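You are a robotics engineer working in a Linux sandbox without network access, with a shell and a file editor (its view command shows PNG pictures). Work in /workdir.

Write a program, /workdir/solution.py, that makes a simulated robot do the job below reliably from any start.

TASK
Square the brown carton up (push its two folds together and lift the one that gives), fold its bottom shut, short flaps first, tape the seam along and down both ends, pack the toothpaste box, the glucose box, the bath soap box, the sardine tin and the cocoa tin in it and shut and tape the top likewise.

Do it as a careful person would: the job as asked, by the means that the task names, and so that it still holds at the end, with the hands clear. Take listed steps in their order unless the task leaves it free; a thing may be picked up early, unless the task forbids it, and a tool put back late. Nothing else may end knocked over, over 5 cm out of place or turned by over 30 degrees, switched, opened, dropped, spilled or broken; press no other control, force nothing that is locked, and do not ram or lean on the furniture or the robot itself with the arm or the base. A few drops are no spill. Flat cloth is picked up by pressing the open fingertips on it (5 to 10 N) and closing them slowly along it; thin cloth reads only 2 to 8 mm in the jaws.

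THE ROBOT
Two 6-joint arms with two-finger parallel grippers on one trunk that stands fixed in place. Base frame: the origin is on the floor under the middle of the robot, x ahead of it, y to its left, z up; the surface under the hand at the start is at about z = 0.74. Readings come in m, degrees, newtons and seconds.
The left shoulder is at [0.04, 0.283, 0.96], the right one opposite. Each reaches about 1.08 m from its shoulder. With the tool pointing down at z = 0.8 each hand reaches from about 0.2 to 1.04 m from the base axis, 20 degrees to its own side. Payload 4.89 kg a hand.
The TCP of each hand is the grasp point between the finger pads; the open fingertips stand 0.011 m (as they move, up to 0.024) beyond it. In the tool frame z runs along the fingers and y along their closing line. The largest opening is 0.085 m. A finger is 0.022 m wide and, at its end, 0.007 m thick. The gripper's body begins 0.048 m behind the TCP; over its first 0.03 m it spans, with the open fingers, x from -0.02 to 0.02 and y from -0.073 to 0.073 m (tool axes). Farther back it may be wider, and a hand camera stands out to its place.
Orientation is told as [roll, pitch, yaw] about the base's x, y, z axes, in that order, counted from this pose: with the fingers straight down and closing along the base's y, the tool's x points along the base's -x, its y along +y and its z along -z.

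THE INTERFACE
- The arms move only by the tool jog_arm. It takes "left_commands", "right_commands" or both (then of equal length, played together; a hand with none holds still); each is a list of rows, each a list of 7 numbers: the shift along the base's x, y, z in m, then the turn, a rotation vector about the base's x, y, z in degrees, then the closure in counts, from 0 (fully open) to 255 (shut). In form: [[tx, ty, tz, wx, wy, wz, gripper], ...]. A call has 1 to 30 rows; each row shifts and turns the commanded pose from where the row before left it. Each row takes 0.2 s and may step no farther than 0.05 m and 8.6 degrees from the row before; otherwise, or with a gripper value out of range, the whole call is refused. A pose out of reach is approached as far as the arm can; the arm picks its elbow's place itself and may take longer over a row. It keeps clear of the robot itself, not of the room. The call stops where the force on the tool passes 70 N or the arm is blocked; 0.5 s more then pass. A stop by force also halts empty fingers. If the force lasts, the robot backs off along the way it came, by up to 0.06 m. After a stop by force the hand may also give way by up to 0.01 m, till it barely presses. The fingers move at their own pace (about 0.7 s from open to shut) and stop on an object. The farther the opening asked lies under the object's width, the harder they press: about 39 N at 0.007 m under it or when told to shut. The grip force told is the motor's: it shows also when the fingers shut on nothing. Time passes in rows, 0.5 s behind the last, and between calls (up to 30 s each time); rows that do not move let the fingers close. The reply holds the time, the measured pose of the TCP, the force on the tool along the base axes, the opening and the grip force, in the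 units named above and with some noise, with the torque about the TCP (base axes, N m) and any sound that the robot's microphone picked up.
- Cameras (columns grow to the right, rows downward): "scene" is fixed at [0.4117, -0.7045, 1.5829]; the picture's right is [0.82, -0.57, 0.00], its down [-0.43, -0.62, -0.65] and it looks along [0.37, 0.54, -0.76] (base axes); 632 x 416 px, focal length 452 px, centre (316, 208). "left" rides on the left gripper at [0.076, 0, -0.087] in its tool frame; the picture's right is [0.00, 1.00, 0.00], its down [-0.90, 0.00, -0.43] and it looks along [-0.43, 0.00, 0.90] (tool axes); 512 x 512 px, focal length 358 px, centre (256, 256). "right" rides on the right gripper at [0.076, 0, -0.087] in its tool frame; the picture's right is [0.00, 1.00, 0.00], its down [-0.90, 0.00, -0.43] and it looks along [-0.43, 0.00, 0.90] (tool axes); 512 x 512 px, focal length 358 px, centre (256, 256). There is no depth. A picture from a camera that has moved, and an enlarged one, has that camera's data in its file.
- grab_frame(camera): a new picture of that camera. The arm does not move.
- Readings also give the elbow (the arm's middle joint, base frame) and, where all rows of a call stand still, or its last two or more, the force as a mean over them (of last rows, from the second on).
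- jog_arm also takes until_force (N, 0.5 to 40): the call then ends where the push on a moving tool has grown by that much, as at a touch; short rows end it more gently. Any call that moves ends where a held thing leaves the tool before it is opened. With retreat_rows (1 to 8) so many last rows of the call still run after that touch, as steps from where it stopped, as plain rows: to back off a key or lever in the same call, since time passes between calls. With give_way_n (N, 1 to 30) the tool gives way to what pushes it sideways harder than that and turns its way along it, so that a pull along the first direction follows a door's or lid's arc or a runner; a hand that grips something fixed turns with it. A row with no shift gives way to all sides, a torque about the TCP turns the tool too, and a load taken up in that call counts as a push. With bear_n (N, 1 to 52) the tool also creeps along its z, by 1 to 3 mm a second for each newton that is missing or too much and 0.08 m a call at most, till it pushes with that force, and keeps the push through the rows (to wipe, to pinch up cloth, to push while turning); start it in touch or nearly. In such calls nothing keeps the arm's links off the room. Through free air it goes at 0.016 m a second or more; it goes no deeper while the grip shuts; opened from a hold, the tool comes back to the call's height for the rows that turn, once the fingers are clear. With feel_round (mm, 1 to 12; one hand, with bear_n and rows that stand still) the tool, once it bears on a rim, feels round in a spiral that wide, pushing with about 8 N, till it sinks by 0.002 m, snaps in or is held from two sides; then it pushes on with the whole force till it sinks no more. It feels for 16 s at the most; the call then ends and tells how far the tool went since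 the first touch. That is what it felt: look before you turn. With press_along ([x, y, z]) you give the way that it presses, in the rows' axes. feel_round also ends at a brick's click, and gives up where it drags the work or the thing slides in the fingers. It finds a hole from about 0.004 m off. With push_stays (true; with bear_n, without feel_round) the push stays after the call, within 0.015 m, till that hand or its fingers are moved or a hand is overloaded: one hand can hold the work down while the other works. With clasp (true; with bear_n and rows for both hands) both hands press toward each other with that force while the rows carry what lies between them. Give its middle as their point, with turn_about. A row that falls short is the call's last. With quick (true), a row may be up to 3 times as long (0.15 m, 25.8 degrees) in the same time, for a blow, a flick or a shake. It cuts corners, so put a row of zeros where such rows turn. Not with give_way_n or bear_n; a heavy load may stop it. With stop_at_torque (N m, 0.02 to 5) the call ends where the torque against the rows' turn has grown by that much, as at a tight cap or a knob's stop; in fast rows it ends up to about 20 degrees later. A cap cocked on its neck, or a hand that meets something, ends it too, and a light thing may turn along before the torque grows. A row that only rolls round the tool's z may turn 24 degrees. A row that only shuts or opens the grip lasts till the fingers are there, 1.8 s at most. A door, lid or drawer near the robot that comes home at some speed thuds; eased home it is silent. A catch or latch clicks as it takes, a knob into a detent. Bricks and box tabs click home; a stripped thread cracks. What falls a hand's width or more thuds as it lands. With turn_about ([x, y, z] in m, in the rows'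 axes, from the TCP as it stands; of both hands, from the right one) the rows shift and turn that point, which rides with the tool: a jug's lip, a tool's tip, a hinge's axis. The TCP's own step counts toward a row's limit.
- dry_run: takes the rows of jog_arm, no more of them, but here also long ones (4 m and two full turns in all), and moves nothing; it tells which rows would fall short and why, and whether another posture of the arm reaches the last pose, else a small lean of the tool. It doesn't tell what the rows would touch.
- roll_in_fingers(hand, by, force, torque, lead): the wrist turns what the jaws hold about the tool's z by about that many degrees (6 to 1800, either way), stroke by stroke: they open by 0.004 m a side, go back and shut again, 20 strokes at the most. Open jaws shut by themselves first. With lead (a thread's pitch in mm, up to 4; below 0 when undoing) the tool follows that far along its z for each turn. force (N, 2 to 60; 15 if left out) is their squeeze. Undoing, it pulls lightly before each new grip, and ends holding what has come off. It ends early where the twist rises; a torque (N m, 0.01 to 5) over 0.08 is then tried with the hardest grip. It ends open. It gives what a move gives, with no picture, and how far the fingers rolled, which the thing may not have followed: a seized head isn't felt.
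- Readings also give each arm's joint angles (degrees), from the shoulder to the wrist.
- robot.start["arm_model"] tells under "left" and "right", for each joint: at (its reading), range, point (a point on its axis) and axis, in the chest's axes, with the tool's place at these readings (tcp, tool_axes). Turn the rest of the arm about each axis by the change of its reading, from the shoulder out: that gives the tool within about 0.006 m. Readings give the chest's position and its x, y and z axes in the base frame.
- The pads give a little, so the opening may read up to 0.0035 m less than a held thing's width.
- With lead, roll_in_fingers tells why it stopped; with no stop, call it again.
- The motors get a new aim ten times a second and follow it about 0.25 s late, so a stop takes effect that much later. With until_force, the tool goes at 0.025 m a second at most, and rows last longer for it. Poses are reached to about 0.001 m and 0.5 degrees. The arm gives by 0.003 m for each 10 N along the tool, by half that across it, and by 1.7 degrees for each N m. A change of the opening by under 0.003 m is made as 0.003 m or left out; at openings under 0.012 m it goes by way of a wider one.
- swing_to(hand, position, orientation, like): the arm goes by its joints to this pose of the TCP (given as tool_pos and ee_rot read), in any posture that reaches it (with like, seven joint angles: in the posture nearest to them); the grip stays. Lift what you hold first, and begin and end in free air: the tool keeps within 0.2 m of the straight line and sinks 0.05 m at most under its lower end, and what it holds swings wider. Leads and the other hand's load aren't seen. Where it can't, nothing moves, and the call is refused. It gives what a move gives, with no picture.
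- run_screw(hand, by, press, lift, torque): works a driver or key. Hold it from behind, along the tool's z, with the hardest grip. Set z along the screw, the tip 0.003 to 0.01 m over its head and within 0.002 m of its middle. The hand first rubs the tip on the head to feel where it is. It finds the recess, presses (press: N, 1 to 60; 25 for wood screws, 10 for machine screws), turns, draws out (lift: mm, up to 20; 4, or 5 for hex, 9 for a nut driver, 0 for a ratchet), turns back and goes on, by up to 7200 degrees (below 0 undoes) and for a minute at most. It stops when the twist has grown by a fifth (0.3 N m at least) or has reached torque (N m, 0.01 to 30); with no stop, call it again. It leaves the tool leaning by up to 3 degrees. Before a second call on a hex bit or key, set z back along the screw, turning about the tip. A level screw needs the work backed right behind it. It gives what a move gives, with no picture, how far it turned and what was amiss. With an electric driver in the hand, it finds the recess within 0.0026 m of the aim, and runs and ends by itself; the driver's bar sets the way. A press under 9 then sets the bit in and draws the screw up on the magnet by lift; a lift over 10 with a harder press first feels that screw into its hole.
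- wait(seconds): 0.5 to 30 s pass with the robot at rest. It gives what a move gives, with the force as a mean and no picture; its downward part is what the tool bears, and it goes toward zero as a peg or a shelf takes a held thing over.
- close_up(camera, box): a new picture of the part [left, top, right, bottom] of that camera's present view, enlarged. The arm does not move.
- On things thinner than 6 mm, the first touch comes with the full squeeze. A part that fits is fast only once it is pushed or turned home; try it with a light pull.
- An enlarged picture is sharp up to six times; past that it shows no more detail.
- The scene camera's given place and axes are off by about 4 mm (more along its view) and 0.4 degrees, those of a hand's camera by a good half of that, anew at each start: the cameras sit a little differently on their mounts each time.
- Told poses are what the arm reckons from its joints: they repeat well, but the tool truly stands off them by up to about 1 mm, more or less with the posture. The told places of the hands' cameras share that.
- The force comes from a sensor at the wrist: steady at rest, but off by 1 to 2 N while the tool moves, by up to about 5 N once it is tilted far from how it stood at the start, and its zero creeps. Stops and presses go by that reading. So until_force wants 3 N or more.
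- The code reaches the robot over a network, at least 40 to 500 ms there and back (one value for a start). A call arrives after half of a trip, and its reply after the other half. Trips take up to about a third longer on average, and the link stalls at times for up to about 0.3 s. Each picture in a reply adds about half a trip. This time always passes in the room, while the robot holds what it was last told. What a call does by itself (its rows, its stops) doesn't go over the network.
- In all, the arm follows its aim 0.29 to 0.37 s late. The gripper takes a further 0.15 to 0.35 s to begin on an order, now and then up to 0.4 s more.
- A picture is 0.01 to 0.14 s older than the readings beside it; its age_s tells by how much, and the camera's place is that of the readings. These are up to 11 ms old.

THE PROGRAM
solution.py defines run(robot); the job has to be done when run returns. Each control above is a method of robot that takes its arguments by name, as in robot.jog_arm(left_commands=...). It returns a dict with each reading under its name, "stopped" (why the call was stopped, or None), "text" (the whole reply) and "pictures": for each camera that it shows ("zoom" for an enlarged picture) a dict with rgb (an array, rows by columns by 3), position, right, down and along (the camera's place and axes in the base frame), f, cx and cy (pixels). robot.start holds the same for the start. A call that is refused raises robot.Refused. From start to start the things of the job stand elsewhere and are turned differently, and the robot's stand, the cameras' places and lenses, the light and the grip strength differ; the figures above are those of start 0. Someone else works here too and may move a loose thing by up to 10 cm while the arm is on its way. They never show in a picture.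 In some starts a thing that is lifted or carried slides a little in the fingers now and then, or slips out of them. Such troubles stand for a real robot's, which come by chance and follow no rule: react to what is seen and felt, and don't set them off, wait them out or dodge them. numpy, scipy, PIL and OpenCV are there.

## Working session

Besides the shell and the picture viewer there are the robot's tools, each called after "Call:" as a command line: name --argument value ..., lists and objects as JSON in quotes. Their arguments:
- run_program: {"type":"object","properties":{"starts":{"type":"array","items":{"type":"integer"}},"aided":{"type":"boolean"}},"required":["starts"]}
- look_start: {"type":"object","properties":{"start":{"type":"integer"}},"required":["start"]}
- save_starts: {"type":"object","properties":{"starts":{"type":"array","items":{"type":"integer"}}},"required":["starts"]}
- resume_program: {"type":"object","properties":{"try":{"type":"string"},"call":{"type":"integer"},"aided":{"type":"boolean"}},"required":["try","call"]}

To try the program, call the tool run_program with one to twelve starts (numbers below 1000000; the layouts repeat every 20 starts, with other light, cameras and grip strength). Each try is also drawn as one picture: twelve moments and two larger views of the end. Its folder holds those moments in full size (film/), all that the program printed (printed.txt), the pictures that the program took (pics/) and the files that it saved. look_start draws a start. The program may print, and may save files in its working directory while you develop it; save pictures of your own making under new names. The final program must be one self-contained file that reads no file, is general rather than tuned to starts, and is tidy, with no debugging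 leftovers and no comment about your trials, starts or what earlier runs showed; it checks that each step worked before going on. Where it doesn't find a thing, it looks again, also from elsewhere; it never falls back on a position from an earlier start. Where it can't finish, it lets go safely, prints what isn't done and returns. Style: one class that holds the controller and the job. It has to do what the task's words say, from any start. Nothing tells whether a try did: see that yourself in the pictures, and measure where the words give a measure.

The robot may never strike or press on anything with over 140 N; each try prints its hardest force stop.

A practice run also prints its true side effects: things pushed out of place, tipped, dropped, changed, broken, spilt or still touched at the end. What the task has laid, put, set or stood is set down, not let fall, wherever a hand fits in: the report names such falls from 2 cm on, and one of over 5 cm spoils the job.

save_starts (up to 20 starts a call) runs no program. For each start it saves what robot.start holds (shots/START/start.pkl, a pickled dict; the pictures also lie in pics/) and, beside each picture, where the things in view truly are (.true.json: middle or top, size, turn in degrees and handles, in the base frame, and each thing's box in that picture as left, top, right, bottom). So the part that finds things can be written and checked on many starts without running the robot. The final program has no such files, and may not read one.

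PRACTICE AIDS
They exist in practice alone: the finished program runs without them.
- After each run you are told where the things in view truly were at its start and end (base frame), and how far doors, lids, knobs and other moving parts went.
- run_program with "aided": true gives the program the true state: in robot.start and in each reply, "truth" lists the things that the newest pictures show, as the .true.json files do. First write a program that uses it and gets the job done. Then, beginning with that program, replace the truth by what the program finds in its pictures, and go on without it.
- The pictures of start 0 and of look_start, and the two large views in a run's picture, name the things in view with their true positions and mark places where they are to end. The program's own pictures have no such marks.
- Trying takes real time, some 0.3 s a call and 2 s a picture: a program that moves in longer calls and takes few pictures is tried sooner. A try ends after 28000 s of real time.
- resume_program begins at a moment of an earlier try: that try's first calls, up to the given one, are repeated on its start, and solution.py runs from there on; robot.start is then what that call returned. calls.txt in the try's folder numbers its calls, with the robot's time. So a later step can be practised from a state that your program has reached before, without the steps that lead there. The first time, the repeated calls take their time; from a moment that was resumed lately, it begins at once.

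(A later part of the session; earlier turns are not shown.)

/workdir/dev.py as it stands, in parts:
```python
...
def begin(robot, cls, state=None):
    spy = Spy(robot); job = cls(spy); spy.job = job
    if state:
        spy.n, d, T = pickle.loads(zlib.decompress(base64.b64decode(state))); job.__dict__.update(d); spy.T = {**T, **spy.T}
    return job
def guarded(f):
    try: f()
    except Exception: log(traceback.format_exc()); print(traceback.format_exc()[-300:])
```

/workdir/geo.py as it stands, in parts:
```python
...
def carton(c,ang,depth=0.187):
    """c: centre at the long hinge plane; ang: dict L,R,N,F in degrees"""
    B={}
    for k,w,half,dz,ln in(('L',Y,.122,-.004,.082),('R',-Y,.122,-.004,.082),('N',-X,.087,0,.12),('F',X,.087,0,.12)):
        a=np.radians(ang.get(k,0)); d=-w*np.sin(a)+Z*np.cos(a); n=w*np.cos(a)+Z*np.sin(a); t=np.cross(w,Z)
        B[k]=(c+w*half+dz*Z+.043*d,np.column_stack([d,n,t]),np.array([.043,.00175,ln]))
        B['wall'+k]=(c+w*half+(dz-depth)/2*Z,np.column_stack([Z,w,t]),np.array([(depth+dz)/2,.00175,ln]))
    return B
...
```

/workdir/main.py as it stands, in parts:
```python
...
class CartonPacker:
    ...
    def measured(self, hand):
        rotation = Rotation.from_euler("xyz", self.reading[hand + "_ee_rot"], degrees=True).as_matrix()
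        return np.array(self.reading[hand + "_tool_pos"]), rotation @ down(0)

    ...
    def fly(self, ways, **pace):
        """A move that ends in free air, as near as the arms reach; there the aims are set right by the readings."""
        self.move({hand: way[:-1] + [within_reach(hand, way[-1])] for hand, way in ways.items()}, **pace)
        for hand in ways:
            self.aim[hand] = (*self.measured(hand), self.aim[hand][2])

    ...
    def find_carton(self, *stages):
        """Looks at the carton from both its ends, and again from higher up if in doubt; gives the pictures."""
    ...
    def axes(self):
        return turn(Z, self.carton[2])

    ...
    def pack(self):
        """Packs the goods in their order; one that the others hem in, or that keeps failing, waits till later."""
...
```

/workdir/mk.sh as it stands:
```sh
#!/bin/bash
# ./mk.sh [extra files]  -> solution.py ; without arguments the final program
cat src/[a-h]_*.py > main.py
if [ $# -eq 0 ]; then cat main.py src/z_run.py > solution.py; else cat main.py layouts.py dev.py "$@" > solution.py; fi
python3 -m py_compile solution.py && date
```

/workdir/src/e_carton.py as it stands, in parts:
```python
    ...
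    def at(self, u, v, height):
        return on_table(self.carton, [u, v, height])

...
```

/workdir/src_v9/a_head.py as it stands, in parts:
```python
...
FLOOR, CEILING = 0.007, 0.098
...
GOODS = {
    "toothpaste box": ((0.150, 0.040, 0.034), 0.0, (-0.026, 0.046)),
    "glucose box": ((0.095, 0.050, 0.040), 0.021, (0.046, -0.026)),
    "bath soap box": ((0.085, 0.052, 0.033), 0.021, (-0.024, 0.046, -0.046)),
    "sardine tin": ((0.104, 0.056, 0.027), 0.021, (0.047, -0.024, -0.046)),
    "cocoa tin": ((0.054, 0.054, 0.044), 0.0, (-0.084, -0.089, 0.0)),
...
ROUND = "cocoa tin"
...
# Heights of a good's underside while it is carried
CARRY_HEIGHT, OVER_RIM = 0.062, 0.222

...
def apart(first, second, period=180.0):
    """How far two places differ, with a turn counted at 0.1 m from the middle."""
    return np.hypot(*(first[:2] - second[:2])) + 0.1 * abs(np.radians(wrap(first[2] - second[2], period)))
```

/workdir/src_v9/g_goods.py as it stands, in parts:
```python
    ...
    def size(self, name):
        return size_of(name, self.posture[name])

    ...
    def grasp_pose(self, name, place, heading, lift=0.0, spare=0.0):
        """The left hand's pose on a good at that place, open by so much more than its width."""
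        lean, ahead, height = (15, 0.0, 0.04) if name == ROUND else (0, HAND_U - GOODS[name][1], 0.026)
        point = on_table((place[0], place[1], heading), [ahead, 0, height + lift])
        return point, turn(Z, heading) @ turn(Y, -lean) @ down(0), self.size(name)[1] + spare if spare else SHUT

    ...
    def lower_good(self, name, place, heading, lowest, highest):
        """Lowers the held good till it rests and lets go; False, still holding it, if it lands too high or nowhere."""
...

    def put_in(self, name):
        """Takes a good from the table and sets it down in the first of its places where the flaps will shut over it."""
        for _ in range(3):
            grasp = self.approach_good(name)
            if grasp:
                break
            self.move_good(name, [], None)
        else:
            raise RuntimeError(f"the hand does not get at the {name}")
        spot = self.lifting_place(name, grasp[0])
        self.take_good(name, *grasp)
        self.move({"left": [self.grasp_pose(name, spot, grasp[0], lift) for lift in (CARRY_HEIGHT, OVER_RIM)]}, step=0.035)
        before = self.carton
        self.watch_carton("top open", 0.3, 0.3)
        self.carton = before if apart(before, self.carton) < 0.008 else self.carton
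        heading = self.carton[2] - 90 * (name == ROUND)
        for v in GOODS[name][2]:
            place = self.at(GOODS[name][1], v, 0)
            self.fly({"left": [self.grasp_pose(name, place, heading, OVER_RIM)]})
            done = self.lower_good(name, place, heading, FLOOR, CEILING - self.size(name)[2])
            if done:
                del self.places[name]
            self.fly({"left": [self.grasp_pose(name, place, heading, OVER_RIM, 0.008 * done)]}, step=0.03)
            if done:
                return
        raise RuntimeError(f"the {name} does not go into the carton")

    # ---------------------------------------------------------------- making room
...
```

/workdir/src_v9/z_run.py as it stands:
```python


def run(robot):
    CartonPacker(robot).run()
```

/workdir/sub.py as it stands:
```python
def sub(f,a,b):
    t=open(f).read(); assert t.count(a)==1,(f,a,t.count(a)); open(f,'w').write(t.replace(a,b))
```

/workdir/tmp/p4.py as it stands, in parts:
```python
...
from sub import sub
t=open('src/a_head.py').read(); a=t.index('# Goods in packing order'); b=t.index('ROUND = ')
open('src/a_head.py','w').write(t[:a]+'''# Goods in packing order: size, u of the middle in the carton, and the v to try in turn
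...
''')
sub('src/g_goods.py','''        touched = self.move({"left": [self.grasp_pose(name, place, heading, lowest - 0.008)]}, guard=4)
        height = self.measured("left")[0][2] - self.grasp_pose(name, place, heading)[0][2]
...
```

View /workdir/tmp/m.png

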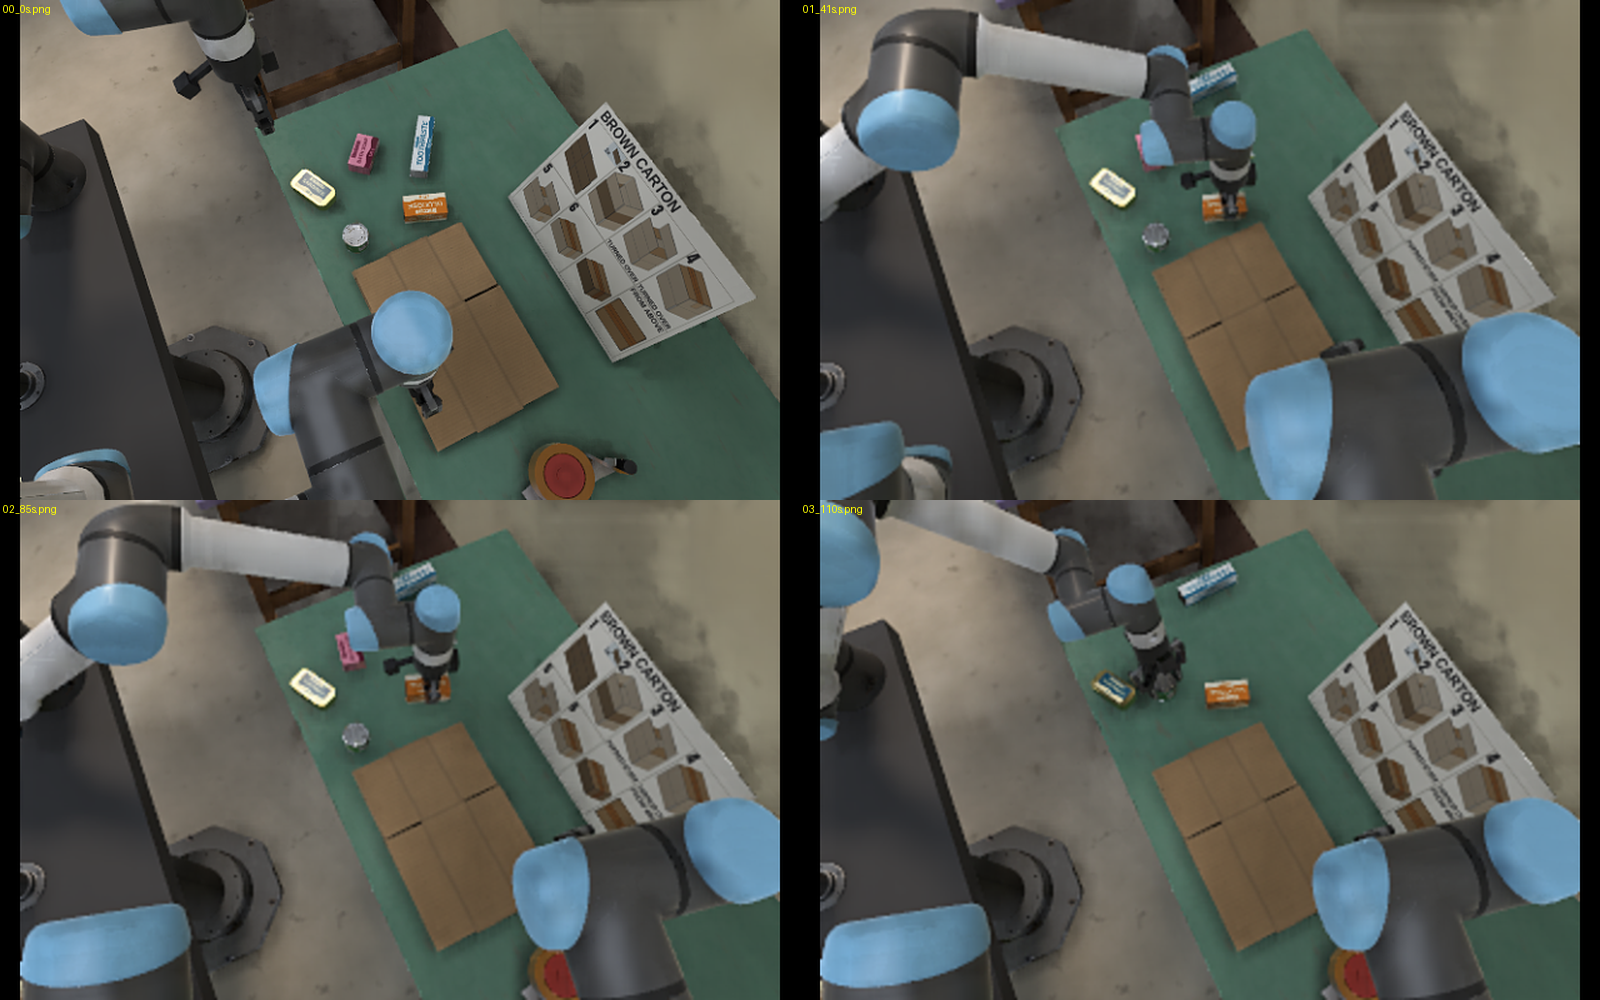

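```bash
cd /workdir; cat > tmp/ed.py <<'E'
from sub import sub
sub('src/a_head.py','CARRY_HEIGHT, OVER_RIM = 0.062, 0.222','CARRY_HEIGHT, OVER_RIM = 0.078, 0.222')
sub('src/g_goods.py','''    def put_in(self, name):
''','''    def lower_into_carton(self, name, u, v):
        """Sets the held good down at that spot, or a little beside it if it catches on the walls; tells whether it did."""
        heading = self.carton[2] - 90 * (name == ROUND)
        for across, inward in ((0.0, 0.0), (-0.006, 0.005), (0.006, 0.005), (0.0, 0.01)):
            place = self.at(u + across, v - np.sign(v) * inward, 0)
            self.fly({"left": [self.grasp_pose(name, place, heading, OVER_RIM)]})
            done = self.lower_good(name, place, heading, FLOOR, CEILING - self.size(name)[2])
            caught = self.measured("left")[0][2] > self.grasp_pose(name, place, heading, CEILING - 0.008)[0][2]
            if done:
                del self.places[name]
            self.fly({"left": [self.grasp_pose(name, place, heading, OVER_RIM, 0.008 * done)]}, step=0.03)
            if not caught:
                return done
        return False

    def put_in(self, name):
''')
sub('src/g_goods.py','''        self.carton = before if apart(before, self.carton) < 0.008 else self.carton
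        heading = self.carton[2] - 90 * (name == ROUND)
        for v in GOODS[name][2]:
            place = self.at(GOODS[name][1], v, 0)
            self.fly({"left": [self.grasp_pose(name, place, heading, OVER_RIM)]})
            done = self.lower_good(name, place, heading, FLOOR, CEILING - self.size(name)[2])
            if done:
                del self.places[name]
            self.fly({"left": [self.grasp_pose(name, place, heading, OVER_RIM, 0.008 * done)]}, step=0.03)
            if done:
                return
        raise RuntimeError(f"the {name} does not go into the carton")
''','''        self.carton = before if apart(before, self.carton) < 0.012 else self.carton
        if not any(self.lower_into_carton(name, GOODS[name][1], v) for v in GOODS[name][2]):
            raise RuntimeError(f"the {name} does not go into the carton")
''')
E
PYTHONPATH=. python3 tmp/ed.py; cat src/e_carton.py; grep -n CARRY_HEIGHT src/*.py | cut -c1-150
```

```text
    # ---------------------------------------------------------------- squaring and turning the carton

    def axes(self):
        return turn(Z, self.carton[2])

    def at(self, u, v, height):
        return on_table(self.carton, [u, v, height])

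    def side_rotation(self, hand, lean, pitch=0.0):
        """The tool at an end of the carton, closing along u and leaning outward, its camera outside."""
        side = SIDE[hand]
        return self.axes() @ turn(Y, pitch) @ turn(X, -side * lean) @ down(-90 * side)

    def slide_flat(self, goal):
        """Draws the flat carton to a place with a fingertip of each hand on it."""
        def tips(place, height):
            return {hand: touching(turn(Z, place[2] - 25 * side) @ turn(Y, -22) @ down(0), SHUT,
                                   on_table(place, [0, 0.13 * side, height]), Z, gap=0) for hand, side in SIDE.items()}

        start = self.carton.copy()
        self.travel(tips(start, 0.05), height=0.9)
        self.move({hand: [pose] for hand, pose in tips(start, 0.017).items()}, step=0.02)
        gone = self.press({hand: -Z for hand in SIDE}, 6.0, 0.02)
        count = int(apart(start, goal) / 0.015) + 2
        path = [tips(place, 0.017) for place in np.linspace(start, goal, count)[1:]]
        self.move({hand: [shifted(poses[hand], -gone[hand] * Z) for poses in path] for hand in SIDE})
        self.fly({hand: [pose] for hand, pose in tips(goal, 0.06).items()})
        self.carton = np.array(goal, float)

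    def square_up(self):
        """Pushes the two folds together, lifts the right one and carries it over, so that the walls stay up."""
        opening, radius = 0.038, 0.17
        v = self.axes()[:, 1]
        upright = {hand: self.side_rotation(hand, 0) for hand in SIDE}
        beside = {hand: (self.at(0, side * (FLAT_V + 0.019), 0.0245), upright[hand], opening) for hand, side in SIDE.items()}
        self.travel({hand: shifted(pose, 0.05 * Z) for hand, pose in beside.items()}, height=0.9)
        if self.move({hand: [pose] for hand, pose in beside.items()}, guard=6):
            raise RuntimeError("a hand met something beside the folds")
        if not self.move({"right": [shifted(beside["right"], 0.04 * v)]}, step=0.005, guard=6):
            raise RuntimeError("the folds are not between the hands")
        touch = self.aim["right"]
        rest = self.force("right")
        corner = np.array([-0.011, 0, 0.023])
        left_fold = self.aim["left"][0] + upright["left"] @ corner
        right_fold = touch[0] + upright["right"] @ corner

        def left_pose(angle):
            lean = np.interp(angle, [50, 110], [0, 35])
            rotation = self.side_rotation("left", lean)
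            point = left_fold - np.interp(angle, [20, 90], [0, 0.085]) * v + 0.022 * np.sin(np.radians(lean)) * Z
            return point - rotation @ corner, rotation, opening

        def right_pose(angle):
            rotation = self.side_rotation("right", -np.interp(angle, [65, 110], [0, 45]))
            along = np.interp(angle, [10, 14, 18, 26], [0.012, 0.0085, 0.005, 0]) - np.interp(angle, [20, 90], [0, 0.085])
            point = (right_fold + (along + radius * (1 - np.cos(np.radians(angle)))) * v
                     + radius * np.sin(np.radians(angle)) * Z)
            return point - rotation @ (corner - (0.007 + min(0.010, 0.0003 * angle)) * Z), rotation, opening

        def swing(*angles):
            self.move({"left": [left_pose(a) for a in angles], "right": [right_pose(a) for a in angles]})

        self.move({"right": [shifted(touch, 0.006 * v), shifted(touch, 0.006 * v + 0.015 * Z)]})
        for squeeze in (0.024, 0.031):
            self.move({"right": [shifted(touch, squeeze * v + 0.015 * Z)] * 2}, step=0.004)
            swing(10, 14, 18, 22, 26, 30)
            if (rest - self.force("right")) @ v < 16:
                break
            swing(26, 22, 18, 14, 10)
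        else:
            raise RuntimeError("the folds do not give")
        self.stage = "lying"
        swing(35, 40, 50, 60, 70, 80, 90, 100, 110)
        off = self.aim["left"]
        self.fly({"left": [shifted(off, 0.03 * (v + Z)), shifted(off, 0.12 * v + 0.12 * Z)]})
        self.move({"right": [right_pose(a) for a in (115, 120)]})
        rest = self.force("right")
        for angle in range(123, 150, 2):
            self.move({"right": [right_pose(angle)]})
            if np.linalg.norm(self.force("right") - rest) > 5:
                break
        self.reading.update(self.robot.wait(seconds=3))
        self.move({"right": [right_pose(a) for a in range(angle - 5, 75, -8)]})
        self.fly({"right": [shifted(self.aim["right"], -0.05 * v + 0.03 * Z)]})

    def tip_over(self, stage):
        """Clasps the carton by its end walls, tips it a quarter turn away from the robot and sets it down."""
        def clasp(place, height, pitch, half_gap):
            self.carton = np.array(place, float)
            poses = {}
            for hand, side in SIDE.items():
                rotation = self.side_rotation(hand, 30, pitch)
                poses[hand] = self.at(0, side * half_gap, height) - rotation @ [-0.011, 0, 0.011], rotation, OPEN
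            return poses

        def follow(*states, **pace):
            path = [clasp(*state) for state in states]
            self.move({hand: [poses[hand] for poses in path] for hand in SIDE}, **pace)

        start, goal = self.carton.copy(), self.work_place
        low, landing = (WALL_MIDDLE[name.split()[0]] for name in (self.stage, stage))
        high = 0.115 if stage == "top open" else 0.17
        near = clasp(start, low, -45, 0.15)
        self.fly({hand: [shifted(pose, 0.05 * Z + 0.02 * SIDE[hand] * self.axes()[:, 1]), pose] for hand, pose in near.items()})
        rest = {hand: self.force(hand) for hand in SIDE}
        follow((start, low, -45, 0.132), step=0.02)
        for half_gap in np.arange(0.121, 0.110, -0.002):
            follow((start, low, -45, half_gap), step=0.006)
            squeeze = sum(side * (self.force(hand) - rest[hand]) @ self.axes()[:, 1] for hand, side in SIDE.items()) / 2
            if squeeze > 11:
                break
        else:
            follow((start, low, -45, 0.15))
            raise RuntimeError("the carton is not between the hands")
        count = int(apart(start, goal) / 0.025) + 2
        follow((start, high, -45, half_gap), *[(place, high, -45, half_gap) for place in np.linspace(start, goal, count)[1:]],
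               *[(goal, high, pitch, half_gap) for pitch in np.linspace(-39, 45, 15)],
               (goal, landing + 0.008, 45, half_gap), step=0.025)
        follow((goal, landing - 0.008, 45, half_gap), step=0.003, guard=4)
        self.move({hand: [shifted(self.aim[hand], 0.012 * side * self.axes()[:, 1])] for hand, side in SIDE.items()}, step=0.006)
        follow((goal, landing + 0.02, 45, 0.15), (goal, landing + 0.07, 25, 0.18))

    # ---------------------------------------------------------------- folding the flaps

    def on_flap(self, outward, angle, radius, along):
        """A point on the flap whose wall faces outward (carton axes), and the normal there."""
        outward = np.asarray(outward, float)
        short = abs(outward[1]) > 0
        sine, cosine = np.sin(np.radians(angle)), np.cos(np.radians(angle))
        point = (outward * (HALF_V if short else HALF_U) + (self.hinge - 0.004 * short) * Z
                 + radius * (cosine * Z - sine * outward) + along * (X if short else Y))
        return on_table(self.carton, point), self.axes() @ (cosine * outward + sine * Z)

    def short_flap_pose(self, hand, angle, gap=0.002):
        return touching(self.side_rotation(hand, 42), 0.05, *self.on_flap(SIDE[hand] * Y, angle, 0.044, 0), gap=gap)

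    def holder_pose(self, angle):
        """The right hand spread along the seam: one finger on the right flap, the other over the left flap."""
        return touching(self.axes() @ turn(Y, 12) @ down(0), OPEN, *self.on_flap(-Y, angle, 0.076, -0.036), finger=-1)

    def pinch_pose(self, hand, angle, opening):
        """The left hand at the left end of the far flap, or the right hand at the right end of the near one."""
        side = SIDE[hand]
        return self.on_flap(side * X, angle, 0.068, side * 0.113)[0], self.side_rotation(hand, 58, -side * angle), opening

    def straddle_pose(self, angle, gap=0.002):
        """The left hand at the left end of the seam, with a fingertip for each long flap.

        While it pushes the far flap alone it works toward that hinge, so that the carton does not slide.
        """
        u = self.axes()[:, 0]
        point, normal = self.on_flap(X, angle, np.interp(angle, [22, 68, 90], [0.065, 0.062, 0.068]), 0.1)
        point += gap * normal
        opening = min(0.06, 2 * (point - self.at(0, 0, 0)) @ u)
        return touching(self.side_rotation("left", 42), opening, point - opening / 2 * u, Z, gap=0)

    def pinch_flap(self, hand):
        self.set_opening(hand, SHUT)
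        if hand not in self.creased and not 0.0015 < self.width(hand) < 0.008:
            raise RuntimeError("a long flap is not in the fingers")
        self.creased.add(hand)

    def fold_three_flaps(self):
        """Folds both short flaps, then the far long flap over them; the left hand keeps hold of that one."""
        v = self.axes()[:, 1]
        self.fly({hand: [self.short_flap_pose(hand, 0, 0.03)] for hand in SIDE})
        self.move({hand: [self.short_flap_pose(hand, a) for a in (0, 10, 20, 32, 45, 58, 71, 84, 97)] for hand in SIDE})
        self.move({"right": [self.short_flap_pose("right", 75), self.short_flap_pose("right", 50),
                             shifted(self.short_flap_pose("right", 50), 0.08 * Z - 0.02 * v),
                             shifted(self.holder_pose(50), 0.07 * Z), self.holder_pose(45)]})
        self.move({"right": [self.holder_pose(a) for a in (56, 68, 79, 90)]})

        ready = self.pinch_pose("left", 0, 0.04)
        self.move({"left": [shifted(self.aim["left"], 0.06 * v + 0.04 * Z), backed(ready, 0.06), ready]})
        self.pinch_flap("left")
        self.move({"left": [self.pinch_pose("left", a, SHUT) for a in range(0, 57, 7)]})
        self.move({"right": [shifted(self.holder_pose(90), 0.03 * Z)]}, step=0.015)
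        self.move({"left": [self.pinch_pose("left", a, SHUT) for a in (61, 55, 48, 42, 36)]})
        self.move({"right": [shifted(self.holder_pose(90), 0.125 * Z)]})

    def fold_flaps(self):
        """Folds all four flaps, or those that have sprung back, and leaves the left hand holding them down."""
        first_time = not self.creased
        if first_time:
            self.fold_three_flaps()
        angle = SPRUNG_BACK if "right" in self.creased else 0.0
        ready = self.pinch_pose("right", angle, 0.04)
        self.move({"right": [shifted(backed(ready, 0.08), 0.02 * Z), ready]})
        self.pinch_flap("right")
        self.move({"right": [self.pinch_pose("right", a, SHUT) for a in np.linspace(angle, 68, 11)]})

        loose, ready = self.pinch_pose("left", 34, 0.03), self.straddle_pose(22, 0.008)
        if first_time:
            self.move({"left": [loose]})
        self.move({"left": [backed(loose, 0.06), shifted(ready, 0.07 * self.axes()[:, 1]), ready]})
        self.move({"left": [self.straddle_pose(a) for a in (30, 40, 50, 60, 68)]})
        loose = self.pinch_pose("right", 64, 0.02)
        self.move({"right": [loose]})
        clear = self.at(-0.03, -0.19, self.hinge + 0.11), self.side_rotation("right", 30), OPEN
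        self.fly({"right": [backed(loose, 0.04), clear]})
        self.move({"left": [self.straddle_pose(a) for a in (76, 83, 90)]})
        self.move({"left": [self.straddle_pose(90, -0.007)]}, step=0.004)
src/a_head.py:55:CARRY_HEIGHT, OVER_RIM = 0.078, 0.222
src/g_goods.py:132:        self.move({"left": [self.grasp_pose(name, place, heading, CARRY_HEIGHT)]}, step=0.02)
src/g_goods.py:151:        over = self.grasp_pose(name, self.places[name], heading, CARRY_HEIGHT)
src/g_goods.py:152:        self.travel({"left": over}, height=over[0][2] + (0 if self.stage == "flat" else OVER_RIM - CARRY_HEIGHT))
src/g_goods.py:153:        self.lower_good(name, self.places[name], heading, 0.0, CARRY_HEIGHT)
src/g_goods.py:192:        self.move({"left": [self.grasp_pose(name, goal, grasp[0], lift) for lift in (CARRY_HEIGHT, 0.035)]}, step=0.035)
src/g_goods.py:224:        self.move({"left": [self.grasp_pose(name, spot, grasp[0], lift) for lift in (CARRY_HEIGHT, OVER_RIM)]}, step=0.035)
```

```bash
cd /workdir; cat src/f_tape.py
```

```text
    # ---------------------------------------------------------------- taping

    def gun_pose(self, rotation, gun_point, point, opening=SHUT):
        """The right hand's pose that puts a point of the tape gun, so turned, at that point."""
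        tool = rotation @ turn(Y, -self.sag) @ GUN_TO_TOOL
        return backed((point + rotation @ (GUN_GRIP - gun_point), tool, opening), PAD_MIDDLE)

    def held_gun(self):
        """The origin and rotation of the tape gun in the right hand."""
        position, tool = self.measured("right")
        rotation = tool @ GUN_TO_TOOL.T @ turn(Y, self.sag)
        return position + PAD_MIDDLE * tool[:, 2] - rotation @ GUN_GRIP, rotation

    def lying_gun_pose(self, place, lift=0.0, opening=SHUT, pitch=0.0):
        """The gun over a place, its nose lifted so high and its handle raised by the pitch."""
        return self.gun_pose(turn(Z, place[2]) @ turn(Y, pitch), GUN_NOSE, on_table(place, GUN_NOSE + lift * Z), opening)

    def roller_pose(self, along, height, handle):
        """The roller on the seam's plane, so high over the hinges; the handle points that many degrees up from +v."""
        rotation = self.axes() @ turn(Y, -90) @ turn(Z, 270 - handle)
        return self.gun_pose(rotation, GUN_ROLLER, self.at(0, along, self.hinge + height))

    def gun_yard(self):
        """A clear place in easy reach, where a fallen gun is set right."""
        return np.array([self.near_edge + 0.2, self.gun_turning_place()[1] - 0.04, 15.0])

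    def gun_lies_badly(self):
        """Whether the gun has fallen where the right hand lacks the reach or the room to take it."""
        place = self.places[GUN]
        if self.gun_home is None or apart(place, self.gun_home, 360) < 0.05 or np.hypot(*(place - self.gun_yard())[:2]) < 0.06:
            return False
        return (not all(0.3 < reach("right", on_table(place, [x, 0, 0])) < 0.86 for x in (-0.21, 0.05))
                or room(self.tall_things(), place, 0.19, 0.085, -0.05) < 0)

    def gun_to_grip(self):
        """The gun's place, turned as little as the wrist needs to get round to it; the jaws then turn the gun along."""
        place, posture = self.places[GUN], self.posture[GUN]
        grip = resting((GUN_GRIP, GUN_END, GUN_HUB)[min(posture, 2)], posture)
        point = on_table(place, grip)
        yaw = next((yaw for yaw in place[2] + np.array(sorted(range(-14, 15), key=abs))
                    if abs(lean_and_heading(down(yaw + 180))[2] - bearing("right", point)) < 171), place[2])
        return np.append((point - turn(Z, yaw) @ grip)[:2], yaw)

    def approach_gun(self):
        """Brings the right hand over the tape gun and finds it from there; a fallen gun is first set right."""
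        self.sag = 0.0
        for attempt in range(10):
            if GUN not in self.places:
                self.seek(GUN, "right")
            if attempt < 4 and self.gun_lies_badly():
                self.succeeds(self.draw, "right", GUN, self.gun_yard(), 8.0, hands=["right"])
                del self.places[GUN]
                continue
            place = self.places[GUN]
            self.hover("right", self.lying_gun_pose(self.gun_to_grip(), 0.12 if self.posture[GUN] < 2 else 0.24, 0.06))
            try:
                self.find_thing(GUN, "right")
            except RuntimeError:
                del self.places[GUN]
                continue
            if apart(place, self.places[GUN], 360) < 0.03:
                if not self.posture[GUN]:
                    return
                self.succeeds(self.turn_gun_over if self.posture[GUN] == 1 else self.tip_gun, hands=["right"])
                del self.places[GUN]
        raise RuntimeError("the tape gun does not lie still on its plate")

    def grip_gun(self, pose, width):
        if self.move({"right": [pose]}, guard=8):
            raise RuntimeError("the fingers met something at the tape gun")
        self.set_opening("right", SHUT)
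        if abs(self.width("right") - width) > 0.005:
            raise RuntimeError("the tape gun is not properly in the fingers")

    def tip_gun(self):
        """Takes the gun that stands on edge by its roll, carries it to the yard and tips it onto its plate."""
        def pose(place, lift, opening=SHUT, tilt=0.0):
            rotation = turn(X, -side * tilt)
            point = on_table(place, edge + rotation @ (grip - edge) + lift * Z)
            return point, turn(Z, place[2]) @ rotation @ down(180), opening

        start, posture = self.gun_to_grip(), self.posture[GUN]
        side = np.sign(GUN_POSTURES[posture][0])
        grip, edge = resting(GUN_HUB, posture) * [1, 0, 1] + [0.015, 0, 0.045], side * GUN_MIDDLE[2] * Y
        goal = self.gun_yard() - 0.06 * side * Y
        self.fly({"right": [pose(start, 0.15, OPEN)]})
        self.grip_gun(pose(start, 0, OPEN), ROLL_WIDTH)
        tipping = [pose(goal, 0.003, tilt=tilt) for tilt in range(0, 46, 5)]
        self.move({"right": [pose(start, 0.02), pose(goal, 0.02), *tipping]}, step=0.025)
        self.set_opening("right", OPEN)
        self.fly({"right": [backed(self.aim["right"], 0.07)]}, step=0.015)

    def turn_gun_over(self):
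        """Hangs the upturned gun by the end of its handle, and lays it down over its nose the other way, in the yard."""
        def pose(point, heading, lean, opening=SHUT):
            return backed((point, turn(Z, heading) @ turn(Y, -lean) @ down(0), opening), PAD_MIDDLE)

        def over_nose(elevation):
            return length * (np.sin(elevation) * Z - np.cos(elevation) * turn(Z, yard[2]) @ X) + GUN_END[2] * np.cos(elevation) * Z

        length, place = GUN_NOSE[0] - GUN_END[0], self.gun_to_grip()
        yard = self.gun_yard() + 0.13 * X
        end, heading = on_table(place, resting(GUN_END, 1) + 0.005 * Z), lean_and_heading(down(place[2] + 180))[2]
        self.travel({"right": pose(end + 0.07 * Z, heading, -20, 0.05)}, height=0.95)
        self.grip_gun(pose(end, heading, -20, 0.05), HANDLE_WIDTH)
        carried = np.linspace([*end[:2], TABLE + length + 0.03, heading], [*yard[:2], TABLE + length + 0.03, yard[2]], 13)
        way = [pose(state[:3], state[3], 30) for state in carried]
        self.move({"right": [*way, pose(carried[-1, :3], yard[2], 92)]}, step=0.025)
        if not self.move({"right": [pose(on_table(yard, [0, 0, 0.16]), yard[2], 92)]}, guard=4):
            raise RuntimeError("the tape gun's nose does not meet the table")
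        point = backed(self.measured("right") + (SHUT,), -PAD_MIDDLE)[0]
        elevations = np.linspace(np.radians(80), 0, 81)
        start = min(elevations, key=lambda elevation: abs(TABLE + over_nose(elevation)[2] - point[2]))
        self.move({"right": [pose(point + over_nose(elevation) - over_nose(start), yard[2], lean)
                             for elevation, lean in np.linspace([start, 92], [0.01, 25], 25)[1:]]})
        self.set_opening("right", 0.05)
        self.fly({"right": [shifted(self.aim["right"], 0.1 * Z)]})

    def take_gun(self):
        self.approach_gun()
        place = self.gun_to_grip()
        self.fly({"right": [self.lying_gun_pose(place, 0.04, 0.06)]})
        self.grip_gun(self.lying_gun_pose(place, 0, 0.06), HANDLE_WIDTH)
        self.hub_at_grasp = self.hub_offset()
        if np.linalg.norm(self.hub_at_grasp) > 0.012:
            raise RuntimeError("the tape gun is not seen where it belongs in the fingers")
        self.taken["right"] = GUN
        del self.places[GUN]
        self.gun_home = place if self.gun_home is None else self.gun_home
        pitches = np.linspace(0, 1, 9)[1:] ** 1.5 * HANGING
        self.move({"right": [self.lying_gun_pose(place, pitch / HANGING * 0.015, pitch=pitch) for pitch in pitches]})
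        self.check_gun()

    def check_gun(self):
        """Allows for the angle by which the gun has turned between the pads; it may not have slid far."""
        slid, swing = self.hub_offset() - self.hub_at_grasp, np.cross(Y, GUN_HUB - GUN_GRIP)
        angle = slid @ swing / (swing @ swing)
        self.sag += np.degrees(np.clip(angle, -0.4, 0.4))
        if abs(self.sag) > 9 or np.linalg.norm(slid - angle * swing) > 0.005:
            raise RuntimeError("the tape gun has slid in the fingers")

    def gun_turning_place(self):
        return self.at(-0.055, -0.40, 0.24)

    def ready_gun(self):
        """Takes the tape gun and brings it upright, with its roller off the right end wall."""
        self.take_gun()
        start, ready = self.aim["right"], self.roller_pose(-HALF_V - 0.04, -TAPE_DOWN, 142)
        above = self.gun_turning_place()
        self.move({"right": [shifted(start, 0.02 * Z), shifted(start, 0.06 * Z), (above, start[1], SHUT),
                             (above, ready[1], SHUT), ready]})
        self.check_gun()

    def return_gun(self, guard=None):
        """Lays the tape gun down where it was taken, on a way that clears flaps that have sprung back."""
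        start, above, home = self.aim["right"], self.gun_turning_place(), self.gun_home
        hanging = self.lying_gun_pose(home, 0.075, pitch=HANGING)
        origin, gun = self.held_gun()
        way = [shifted(start, 0.06 * Z), (above, start[1], SHUT), (above, hanging[1], SHUT), hanging]
        if gun[2, 2] < 0.6:
            below = TABLE + self.hinge + 0.085 - (origin + gun @ GUN_ROLLER)[2]
            way[:2] = [shifted(start, Z * max(0.0, below)), self.roller_pose(-HALF_V - 0.04, 0.085, 100),
                       (above, self.roller_pose(0, 0, 142)[1], SHUT)]
        elif np.linalg.norm((origin + gun @ GUN_NOSE - on_table(home, GUN_NOSE))[:2]) < 0.05:
            way = []
        way += [self.lying_gun_pose(home, 0.02, pitch=pitch) for pitch in np.linspace(HANGING, 0, 6)]
        if self.move({"right": way}, guard=guard):
            raise RuntimeError("the tape gun met something on its way back")
        self.places[GUN] = home
        self.move({"right": [self.lying_gun_pose(home, -0.008)]}, guard=6)
        self.set_opening("right", 0.06)
        self.fly({"right": [self.lying_gun_pose(home, 0.12, 0.06)]})

    def see_gun_home(self):
        """Makes sure that the tape gun, if it has been taken, lies where it was found."""
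        for _ in range(5):
            if self.gun_home is None:
                return
            self.approach_gun()
            if apart(self.places[GUN], self.gun_home, 360) < 0.03:
                self.gun_home = None
            elif self.succeeds(self.take_gun, hands=["right"]):
                self.succeeds(self.return_gun, hands=["right"])
        raise RuntimeError("the tape gun is not back in its place")

    def roll(self, path, inward, force, rest, depth):
        """Rolls through (along, height, handle) steps and holds the push; gives the depth that this takes."""
        for state in path:
            self.move({"right": [shifted(self.roller_pose(*state), depth * inward)]}, step=0.012)
            push = (rest - self.force("right")) @ inward
            depth += float(np.clip((force - push) / STIFFNESS, -0.002, 0.002))
        return depth

    def corner_hold(self):
        """The left hand leaves the seam and pins the carton down by its far left corner."""
        u, v = self.axes().T[:2]
        rotation = self.axes() @ turn(Y, 27) @ turn(X, -20) @ down(-135)
        hold = touching(rotation, SHUT, self.at(0.066, 0.07, self.hinge + CARD / 2), Z, gap=0.003)
        off = shifted(self.aim["left"], 0.03 * (v + Z), 0.05)
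        self.fly({"left": [shifted(off, -0.02 * (v + Z), self.aim["left"][2]), off, shifted(off, 0.03 * (u + v)),
                           shifted(off, 0.05 * (u + v), SHUT), shifted(hold, 0.04 * Z + 0.05 * v + 0.02 * u), hold]})
        self.press({"left": -Z}, 20.0, 0.025)

    def leave_carton(self):
        """The left hand lets go of the carton and gets out of the tape gun's way."""
        u, v = self.axes().T[:2]
        self.fly({"left": [shifted(self.aim["left"], shift) for shift in (0.05 * Z + 0.03 * u, 0.14 * Z + 0.08 * u + 0.3 * v)]})

    def tape_seam(self):
        """Runs the gun up the right end, along the seam and down the left end, and cuts the tape."""
        v = self.axes()[:, 1]
        top = CARD / 2 + ROLLER_RADIUS
        wall = HALF_V + top

        def round_edge(side, gap, handles):
            """Poses that carry the roller round the top edge of an end wall, from that wall up to the top."""
            return [self.roller_pose(side * (wall - ROLLER_RADIUS + (ROLLER_RADIUS + gap) * np.cos(angle)),
                                     CARD / 2 + ROLLER_RADIUS * np.sin(angle), handle)
                    for angle, handle in zip(np.linspace(0, np.pi / 2, len(handles)), handles)]

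        self.press({"left": -Z}, 16.0, 0.02, {"left": np.zeros(3)})
        self.move({"right": [self.roller_pose(-wall - 0.008, -TAPE_DOWN, 142)]}, step=0.015)
        rest = self.force("right")
        depth = self.press({"right": v}, 7.5, 0.03)["right"] - 0.008
        depth = self.roll([(-wall, height, 142) for height in np.linspace(-TAPE_DOWN, -0.004, 5)[1:]], v, 7.0, rest, depth)
        self.carton = self.carton + [*(depth - 0.003) * v[:2], 0]
        self.move({"right": round_edge(-1, 0.0, np.linspace(142, 65, 7))}, step=0.02, sweep=6)

        rest = self.force("right")
        self.move({"right": [self.roller_pose(-HALF_V + 0.009, top, 65)]})
        depth = self.press({"right": -Z}, 9.0, 0.02, {"right": rest})["right"]
        depth = self.roll([(along, top, 65) for along in np.linspace(-HALF_V, -0.015, 5)[1:]], -Z, 9.0, rest, depth)
        self.corner_hold()
        self.roll([(along, top, 65) for along in np.linspace(-0.015, HALF_V, 6)[1:]], -Z, 9.0, rest, depth)

        self.move({"right": round_edge(1, 0.003, np.linspace(20, 65, 5))[::-1]}, step=0.02, sweep=6)
        rest = self.force("right")
        depth, lowest = -0.002, -TAPE_DOWN - 0.003
        for state in np.linspace((wall, -0.017, 20), (wall, lowest, 32), 5):
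            self.move({"right": [shifted(self.roller_pose(*state), -depth * v)]}, step=0.012)
            depth += self.press({"right": -v}, 6.0, 0.025, {"right": rest})["right"]

        self.sounds = ""
        for handle in (40, 46, 50, 53, 56, 59):
            self.move({"right": [self.roller_pose(wall - depth, lowest, handle)]}, sweep=5)
            if "snap" in self.sounds:
                break
            depth += self.press({"right": -v}, 5.0, 0.025, {"right": rest})["right"]
        self.move({"right": [self.roller_pose(wall + 0.05, lowest, 62)]}, step=0.008)
        if "snap" not in self.sounds:
            self.move({"right": [self.roller_pose(wall + 0.1, lowest + 0.02, 75)]}, step=0.008)
        self.leave_carton()
```

```bash
cd /workdir; sed -n 205,214p runs/049_start202/log.txt | cut -c1-140; cat x_res.py; cat res.py; (OMP_NUM_THREADS=1 timeout 500 python3 mock.py 0 2 11 2>&1 | tail -8)
```

```text
207 [458] tip_over:767 L(515,-102,831) F(-6.2,8.7,-0.3) w86 R(610,-362,833) F(2.4,-12.3,0.3) w86  bbf=90 C(562,-232,916)y20t180 fbf=90 lbf=9
208 [463] tip_over:775 L(516,-100,803) F(-6.6,13.0,0.5) w86 R(611,-360,805) F(6.2,-12.6,-1.8) w86  bbf=90 C(642,-202,805)y20t90 fbf=90 lbf=9
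209 [466] tip_over:778 L(516,-100,792) F(-0.8,3.2,-1.1) w85 R(611,-361,792) F(1.6,-2.5,-0.3) w85 STOP row 6 (left hand): the force on the to
210 [467] tip_over:779 L(512,-89,793) F(-0.2,1.0,-1.0) w85 R(615,-371,793) F(0.4,-0.2,-0.5) w85  bbf=90 C(642,-202,792)y20t90 fbf=90 lbf=90 
211 [470] tip_over:780 L(495,-46,868) F(-1.0,0.5,-1.1) w85 R(628,-411,868) F(-0.2,-0.9,-0.7) w85  C(642,-202,792)y20t90 lbf=90 rbf=90
212 [473] find_carton:625 L(485,-24,1038) F(-0.2,-0.6,-0.3) w85 R(635,-436,1038) F(-0.2,0.3,-0.1) w85  C(642,-202,792)y20t90 lbf=90 rbf=90
   carton top open [ 0.5656 -0.2314 21.0598] q0.93 (5,-1,1)
215 [479] approach_good:1226 L(710,114,885) F(-0.4,-0.3,1.2) w70  C(642,-202,792)y20t90 rbf=90
   thing toothpaste box [  0.6902   0.1192 168.7487]  q1.00 (-3,3,-0) on
217 [485] take_good:1238 L(710,115,800) F(-0.3,-0.7,1.5) w62  C(642,-202,792)y20t90 lbf=90
def run(robot):
    job = begin(robot, Aided, STATE)
    old = job.robot.state
    def state():
        t = job.robot.now.get('red tape gun'); return old() + (f" G{mm(t['centre'])}y{t['yaw']}t{t['tilt']}" if t else '')
    job.robot.state = state
    guarded(job.see_gun_home)
# res.py rundir call -> layouts.py holding the job's state after that call
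import sys,pickle,base64,zlib,numpy as np,glob
D=glob.glob(f'runs/{sys.argv[1]}*')[0]; n=int(sys.argv[2]); f=open(D+'/states.pkl','rb')
while True:
    k,d,T=pickle.load(f)
    if k==n: break
d['fixed']=np.load(D+'/fixed.npy')
open('layouts.py','w').write('STATE = %r\n'%base64.b64encode(zlib.compress(pickle.dumps((k,d,T)))).decode())
print(D,k); print([l for l in open(D+'/calls.txt') if l.split()[0].rstrip(':.')==str(n)][:1])
The carton is packed and taped.
The carton is packed and taped.
11 t=618 calls=262 edge 0.51 work [ 0.64 -0.15] gluc[0.022 0.268] coco[0.173 0.01 ] lifts 7 16 0 13 6
bottom shut grip_gun:931 R gun 3 8@0 8@2 8@11
bottom shut grip_gun:933 R gun 3 2@0 2@2 2@11
top shut grip_gun:931 R gun 3 8@0 8@2 8@11
top shut grip_gun:933 R gun 3 2@0 2@2 2@11
top shut return_gun:1029 R reach 1 3@0
```

```bash
cd /workdir; python3 res.py 049_start202 214; cat > x_rim.py <<'E'
class Biased(Aided):
    def see_carton(s, views, stages):
        q = super().see_carton(views, stages)
        if len(views) == 2 and s.stage == 'top open':
            s.carton = s.carton + [*(s.axes() @ [0.003, -0.008, 0])[:2], -1.0]
        return q
def run(robot):
    job = begin(robot, Biased, STATE)
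    def go():
        job.find_carton('top open'); job.pack(); job.find_carton('top open')
    guarded(go)
E
./mk.sh x_rim.py
```

```text
runs/049_start202 214
['214 474.3 s grab_frame\n']
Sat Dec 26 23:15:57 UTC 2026
```

Call:
resume_program --try "runs/049_start202" --call 214 --aided true

```text
start 202: the program ran to its end; ended at 764 s after 111 calls; force stops 0; side effects: none; picture: runs/050_start202/film.png
truly, at the start (base frame, m): brown carton middle [0.532, -0.26, 0.742], turned -97.0 degrees; toothpaste box middle [0.693, 0.116, 0.757], turned -11.0 degrees; brown carton inside top [0.488, -0.255, 0.828], turned -97.0 degrees; glucose box middle [0.687, -0.085, 0.76], turned -41.0 degrees; bath soap box middle [0.502, -0.07, 0.756], turned -82.0 degrees; sardine tin middle [0.466, 0.06, 0.753], turned -57.0 degrees; cocoa tin middle [0.585, -0.065, 0.762], turned -73.0 degrees; brown carton back wall middle [0.512, -0.429, 0.752], turned to 178.0 degrees (shut 90.0, open 0.0); brown carton back bottom flap middle [0.419, -0.418, 0.752], turned to 0.0 degrees (shut 90.0, open 0.0); brown carton back top flap middle [0.605, -0.44, 0.752], turned to 0.0 degrees (shut 90.0, open 0.0); brown carton front bottom flap middle [0.439, -0.249, 0.742], turned to 0.0 degrees (shut 90.0, open 0.0); brown carton left wall middle [0.537, -0.226, 0.749], turned to 2.0 degrees (shut 90.0, open 0.0); brown carton front top flap middle [0.626, -0.272, 0.742], turned to 0.0 degrees (shut 90.0, open 0.0); brown carton left bottom flap middle [0.447, -0.215, 0.749], turned to 0.0 degrees (shut 90.0, open 0.0); brown carton left top flap middle [0.626, -0.236, 0.749], turned to 0.0 degrees (shut 90.0, open 0.0); carton leaflet middle [0.855, -0.398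, 0.873], turned -89.0 degrees
truly, at the end (base frame, m): brown carton middle [0.642, -0.202, 0.792], turned -70.0 degrees; toothpaste box middle [0.575, -0.255, 0.763], turned 20.0 degrees; bath soap box middle [0.6, -0.247, 0.797], turned -161.0 degrees; sardine tin middle [0.578, -0.185, 0.8], turned 20.0 degrees; cocoa tin middle [0.593, -0.318, 0.769], turned -68.0 degrees; brown carton left top flap middle [0.519, -0.117, 0.882], turned to -0.0 degrees (shut 90.0, open 0.0); brown carton right top flap middle [0.602, -0.346, 0.882], turned to -0.7 degrees (shut 90.0, open 0.0); brown carton left wall middle [0.519, -0.117, 0.792], turned to 90.1 degrees (shut 90.0, open 0.0); brown carton right wall middle [0.602, -0.346, 0.792], turned to 90.1 degrees (shut 90.0, open 0.0); brown carton front top flap middle [0.642, -0.202, 0.886], turned to 0.2 degrees (shut 90.0, open 0.0); brown carton back top flap middle [0.479, -0.261, 0.886], turned to 1.1 degrees (shut 90.0, open 0.0); carton leaflet middle [0.855, -0.398, 0.873], turned -89.0 degrees; brown carton left bottom flap middle [0.533, -0.158, 0.745], turned to 89.7 degrees (shut 90.0, open 0.0); brown carton right bottom flap middle [0.587, -0.305, 0.745], turned to 89.7 degrees (shut 90.0, open 0.0); brown carton back wall middle [0.479, -0.261, 0.792], turned to 89.9 degrees (shut 90.0, open 0.0); brown carton back bottom flap middle [0.519, -0.246, 0.742], turned to 90.0 degrees (shut 90.0, open 0.0)
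truly, parts that move: brown carton back wall turns from 90 (shut) to 0 (open) degrees: 178 at the start, 45 to 178 on the way, 89.9 at the end; brown carton back bottom flap turns from 90 (shut) to 0 (open) degrees: 0 at the start, -0.6 to 90.3 on the way, 90 at the end; brown carton back top flap turns from 90 (shut) to 0 (open) degrees: 0 at the start, 0 to 1.7 on the way, 1.1 at the end; brown carton front bottom flap turns from 90 (shut) to 0 (open) degrees: 0 at the start, -0.3 to 90.3 on the way, 90 at the end; brown carton left wall turns from 90 (shut) to 0 (open) degrees: 2 at the start, 2 to 135 on the way, 90.1 at the end; brown carton front top flap turns from 90 (shut) to 0 (open) degrees: 0 at the start, -0.4 to 0.5 on the way, 0.2 at the end; brown carton left bottom flap turns from 90 (shut) to 0 (open) degrees: 0 at the start, 0 to 95.8 on the way, 89.7 at the end; brown carton left top flap turns from 90 (shut) to 0 (open) degrees: 0 at the start, 0 to 0 on the way, -0 at the end
Mishap: stopped in row 4 (left hand): the held thing left the tool; the commanded pose is now the measured one
Mishap: stopped in row 6 (left hand): the held thing left the tool; the commanded pose is now the measured one
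```

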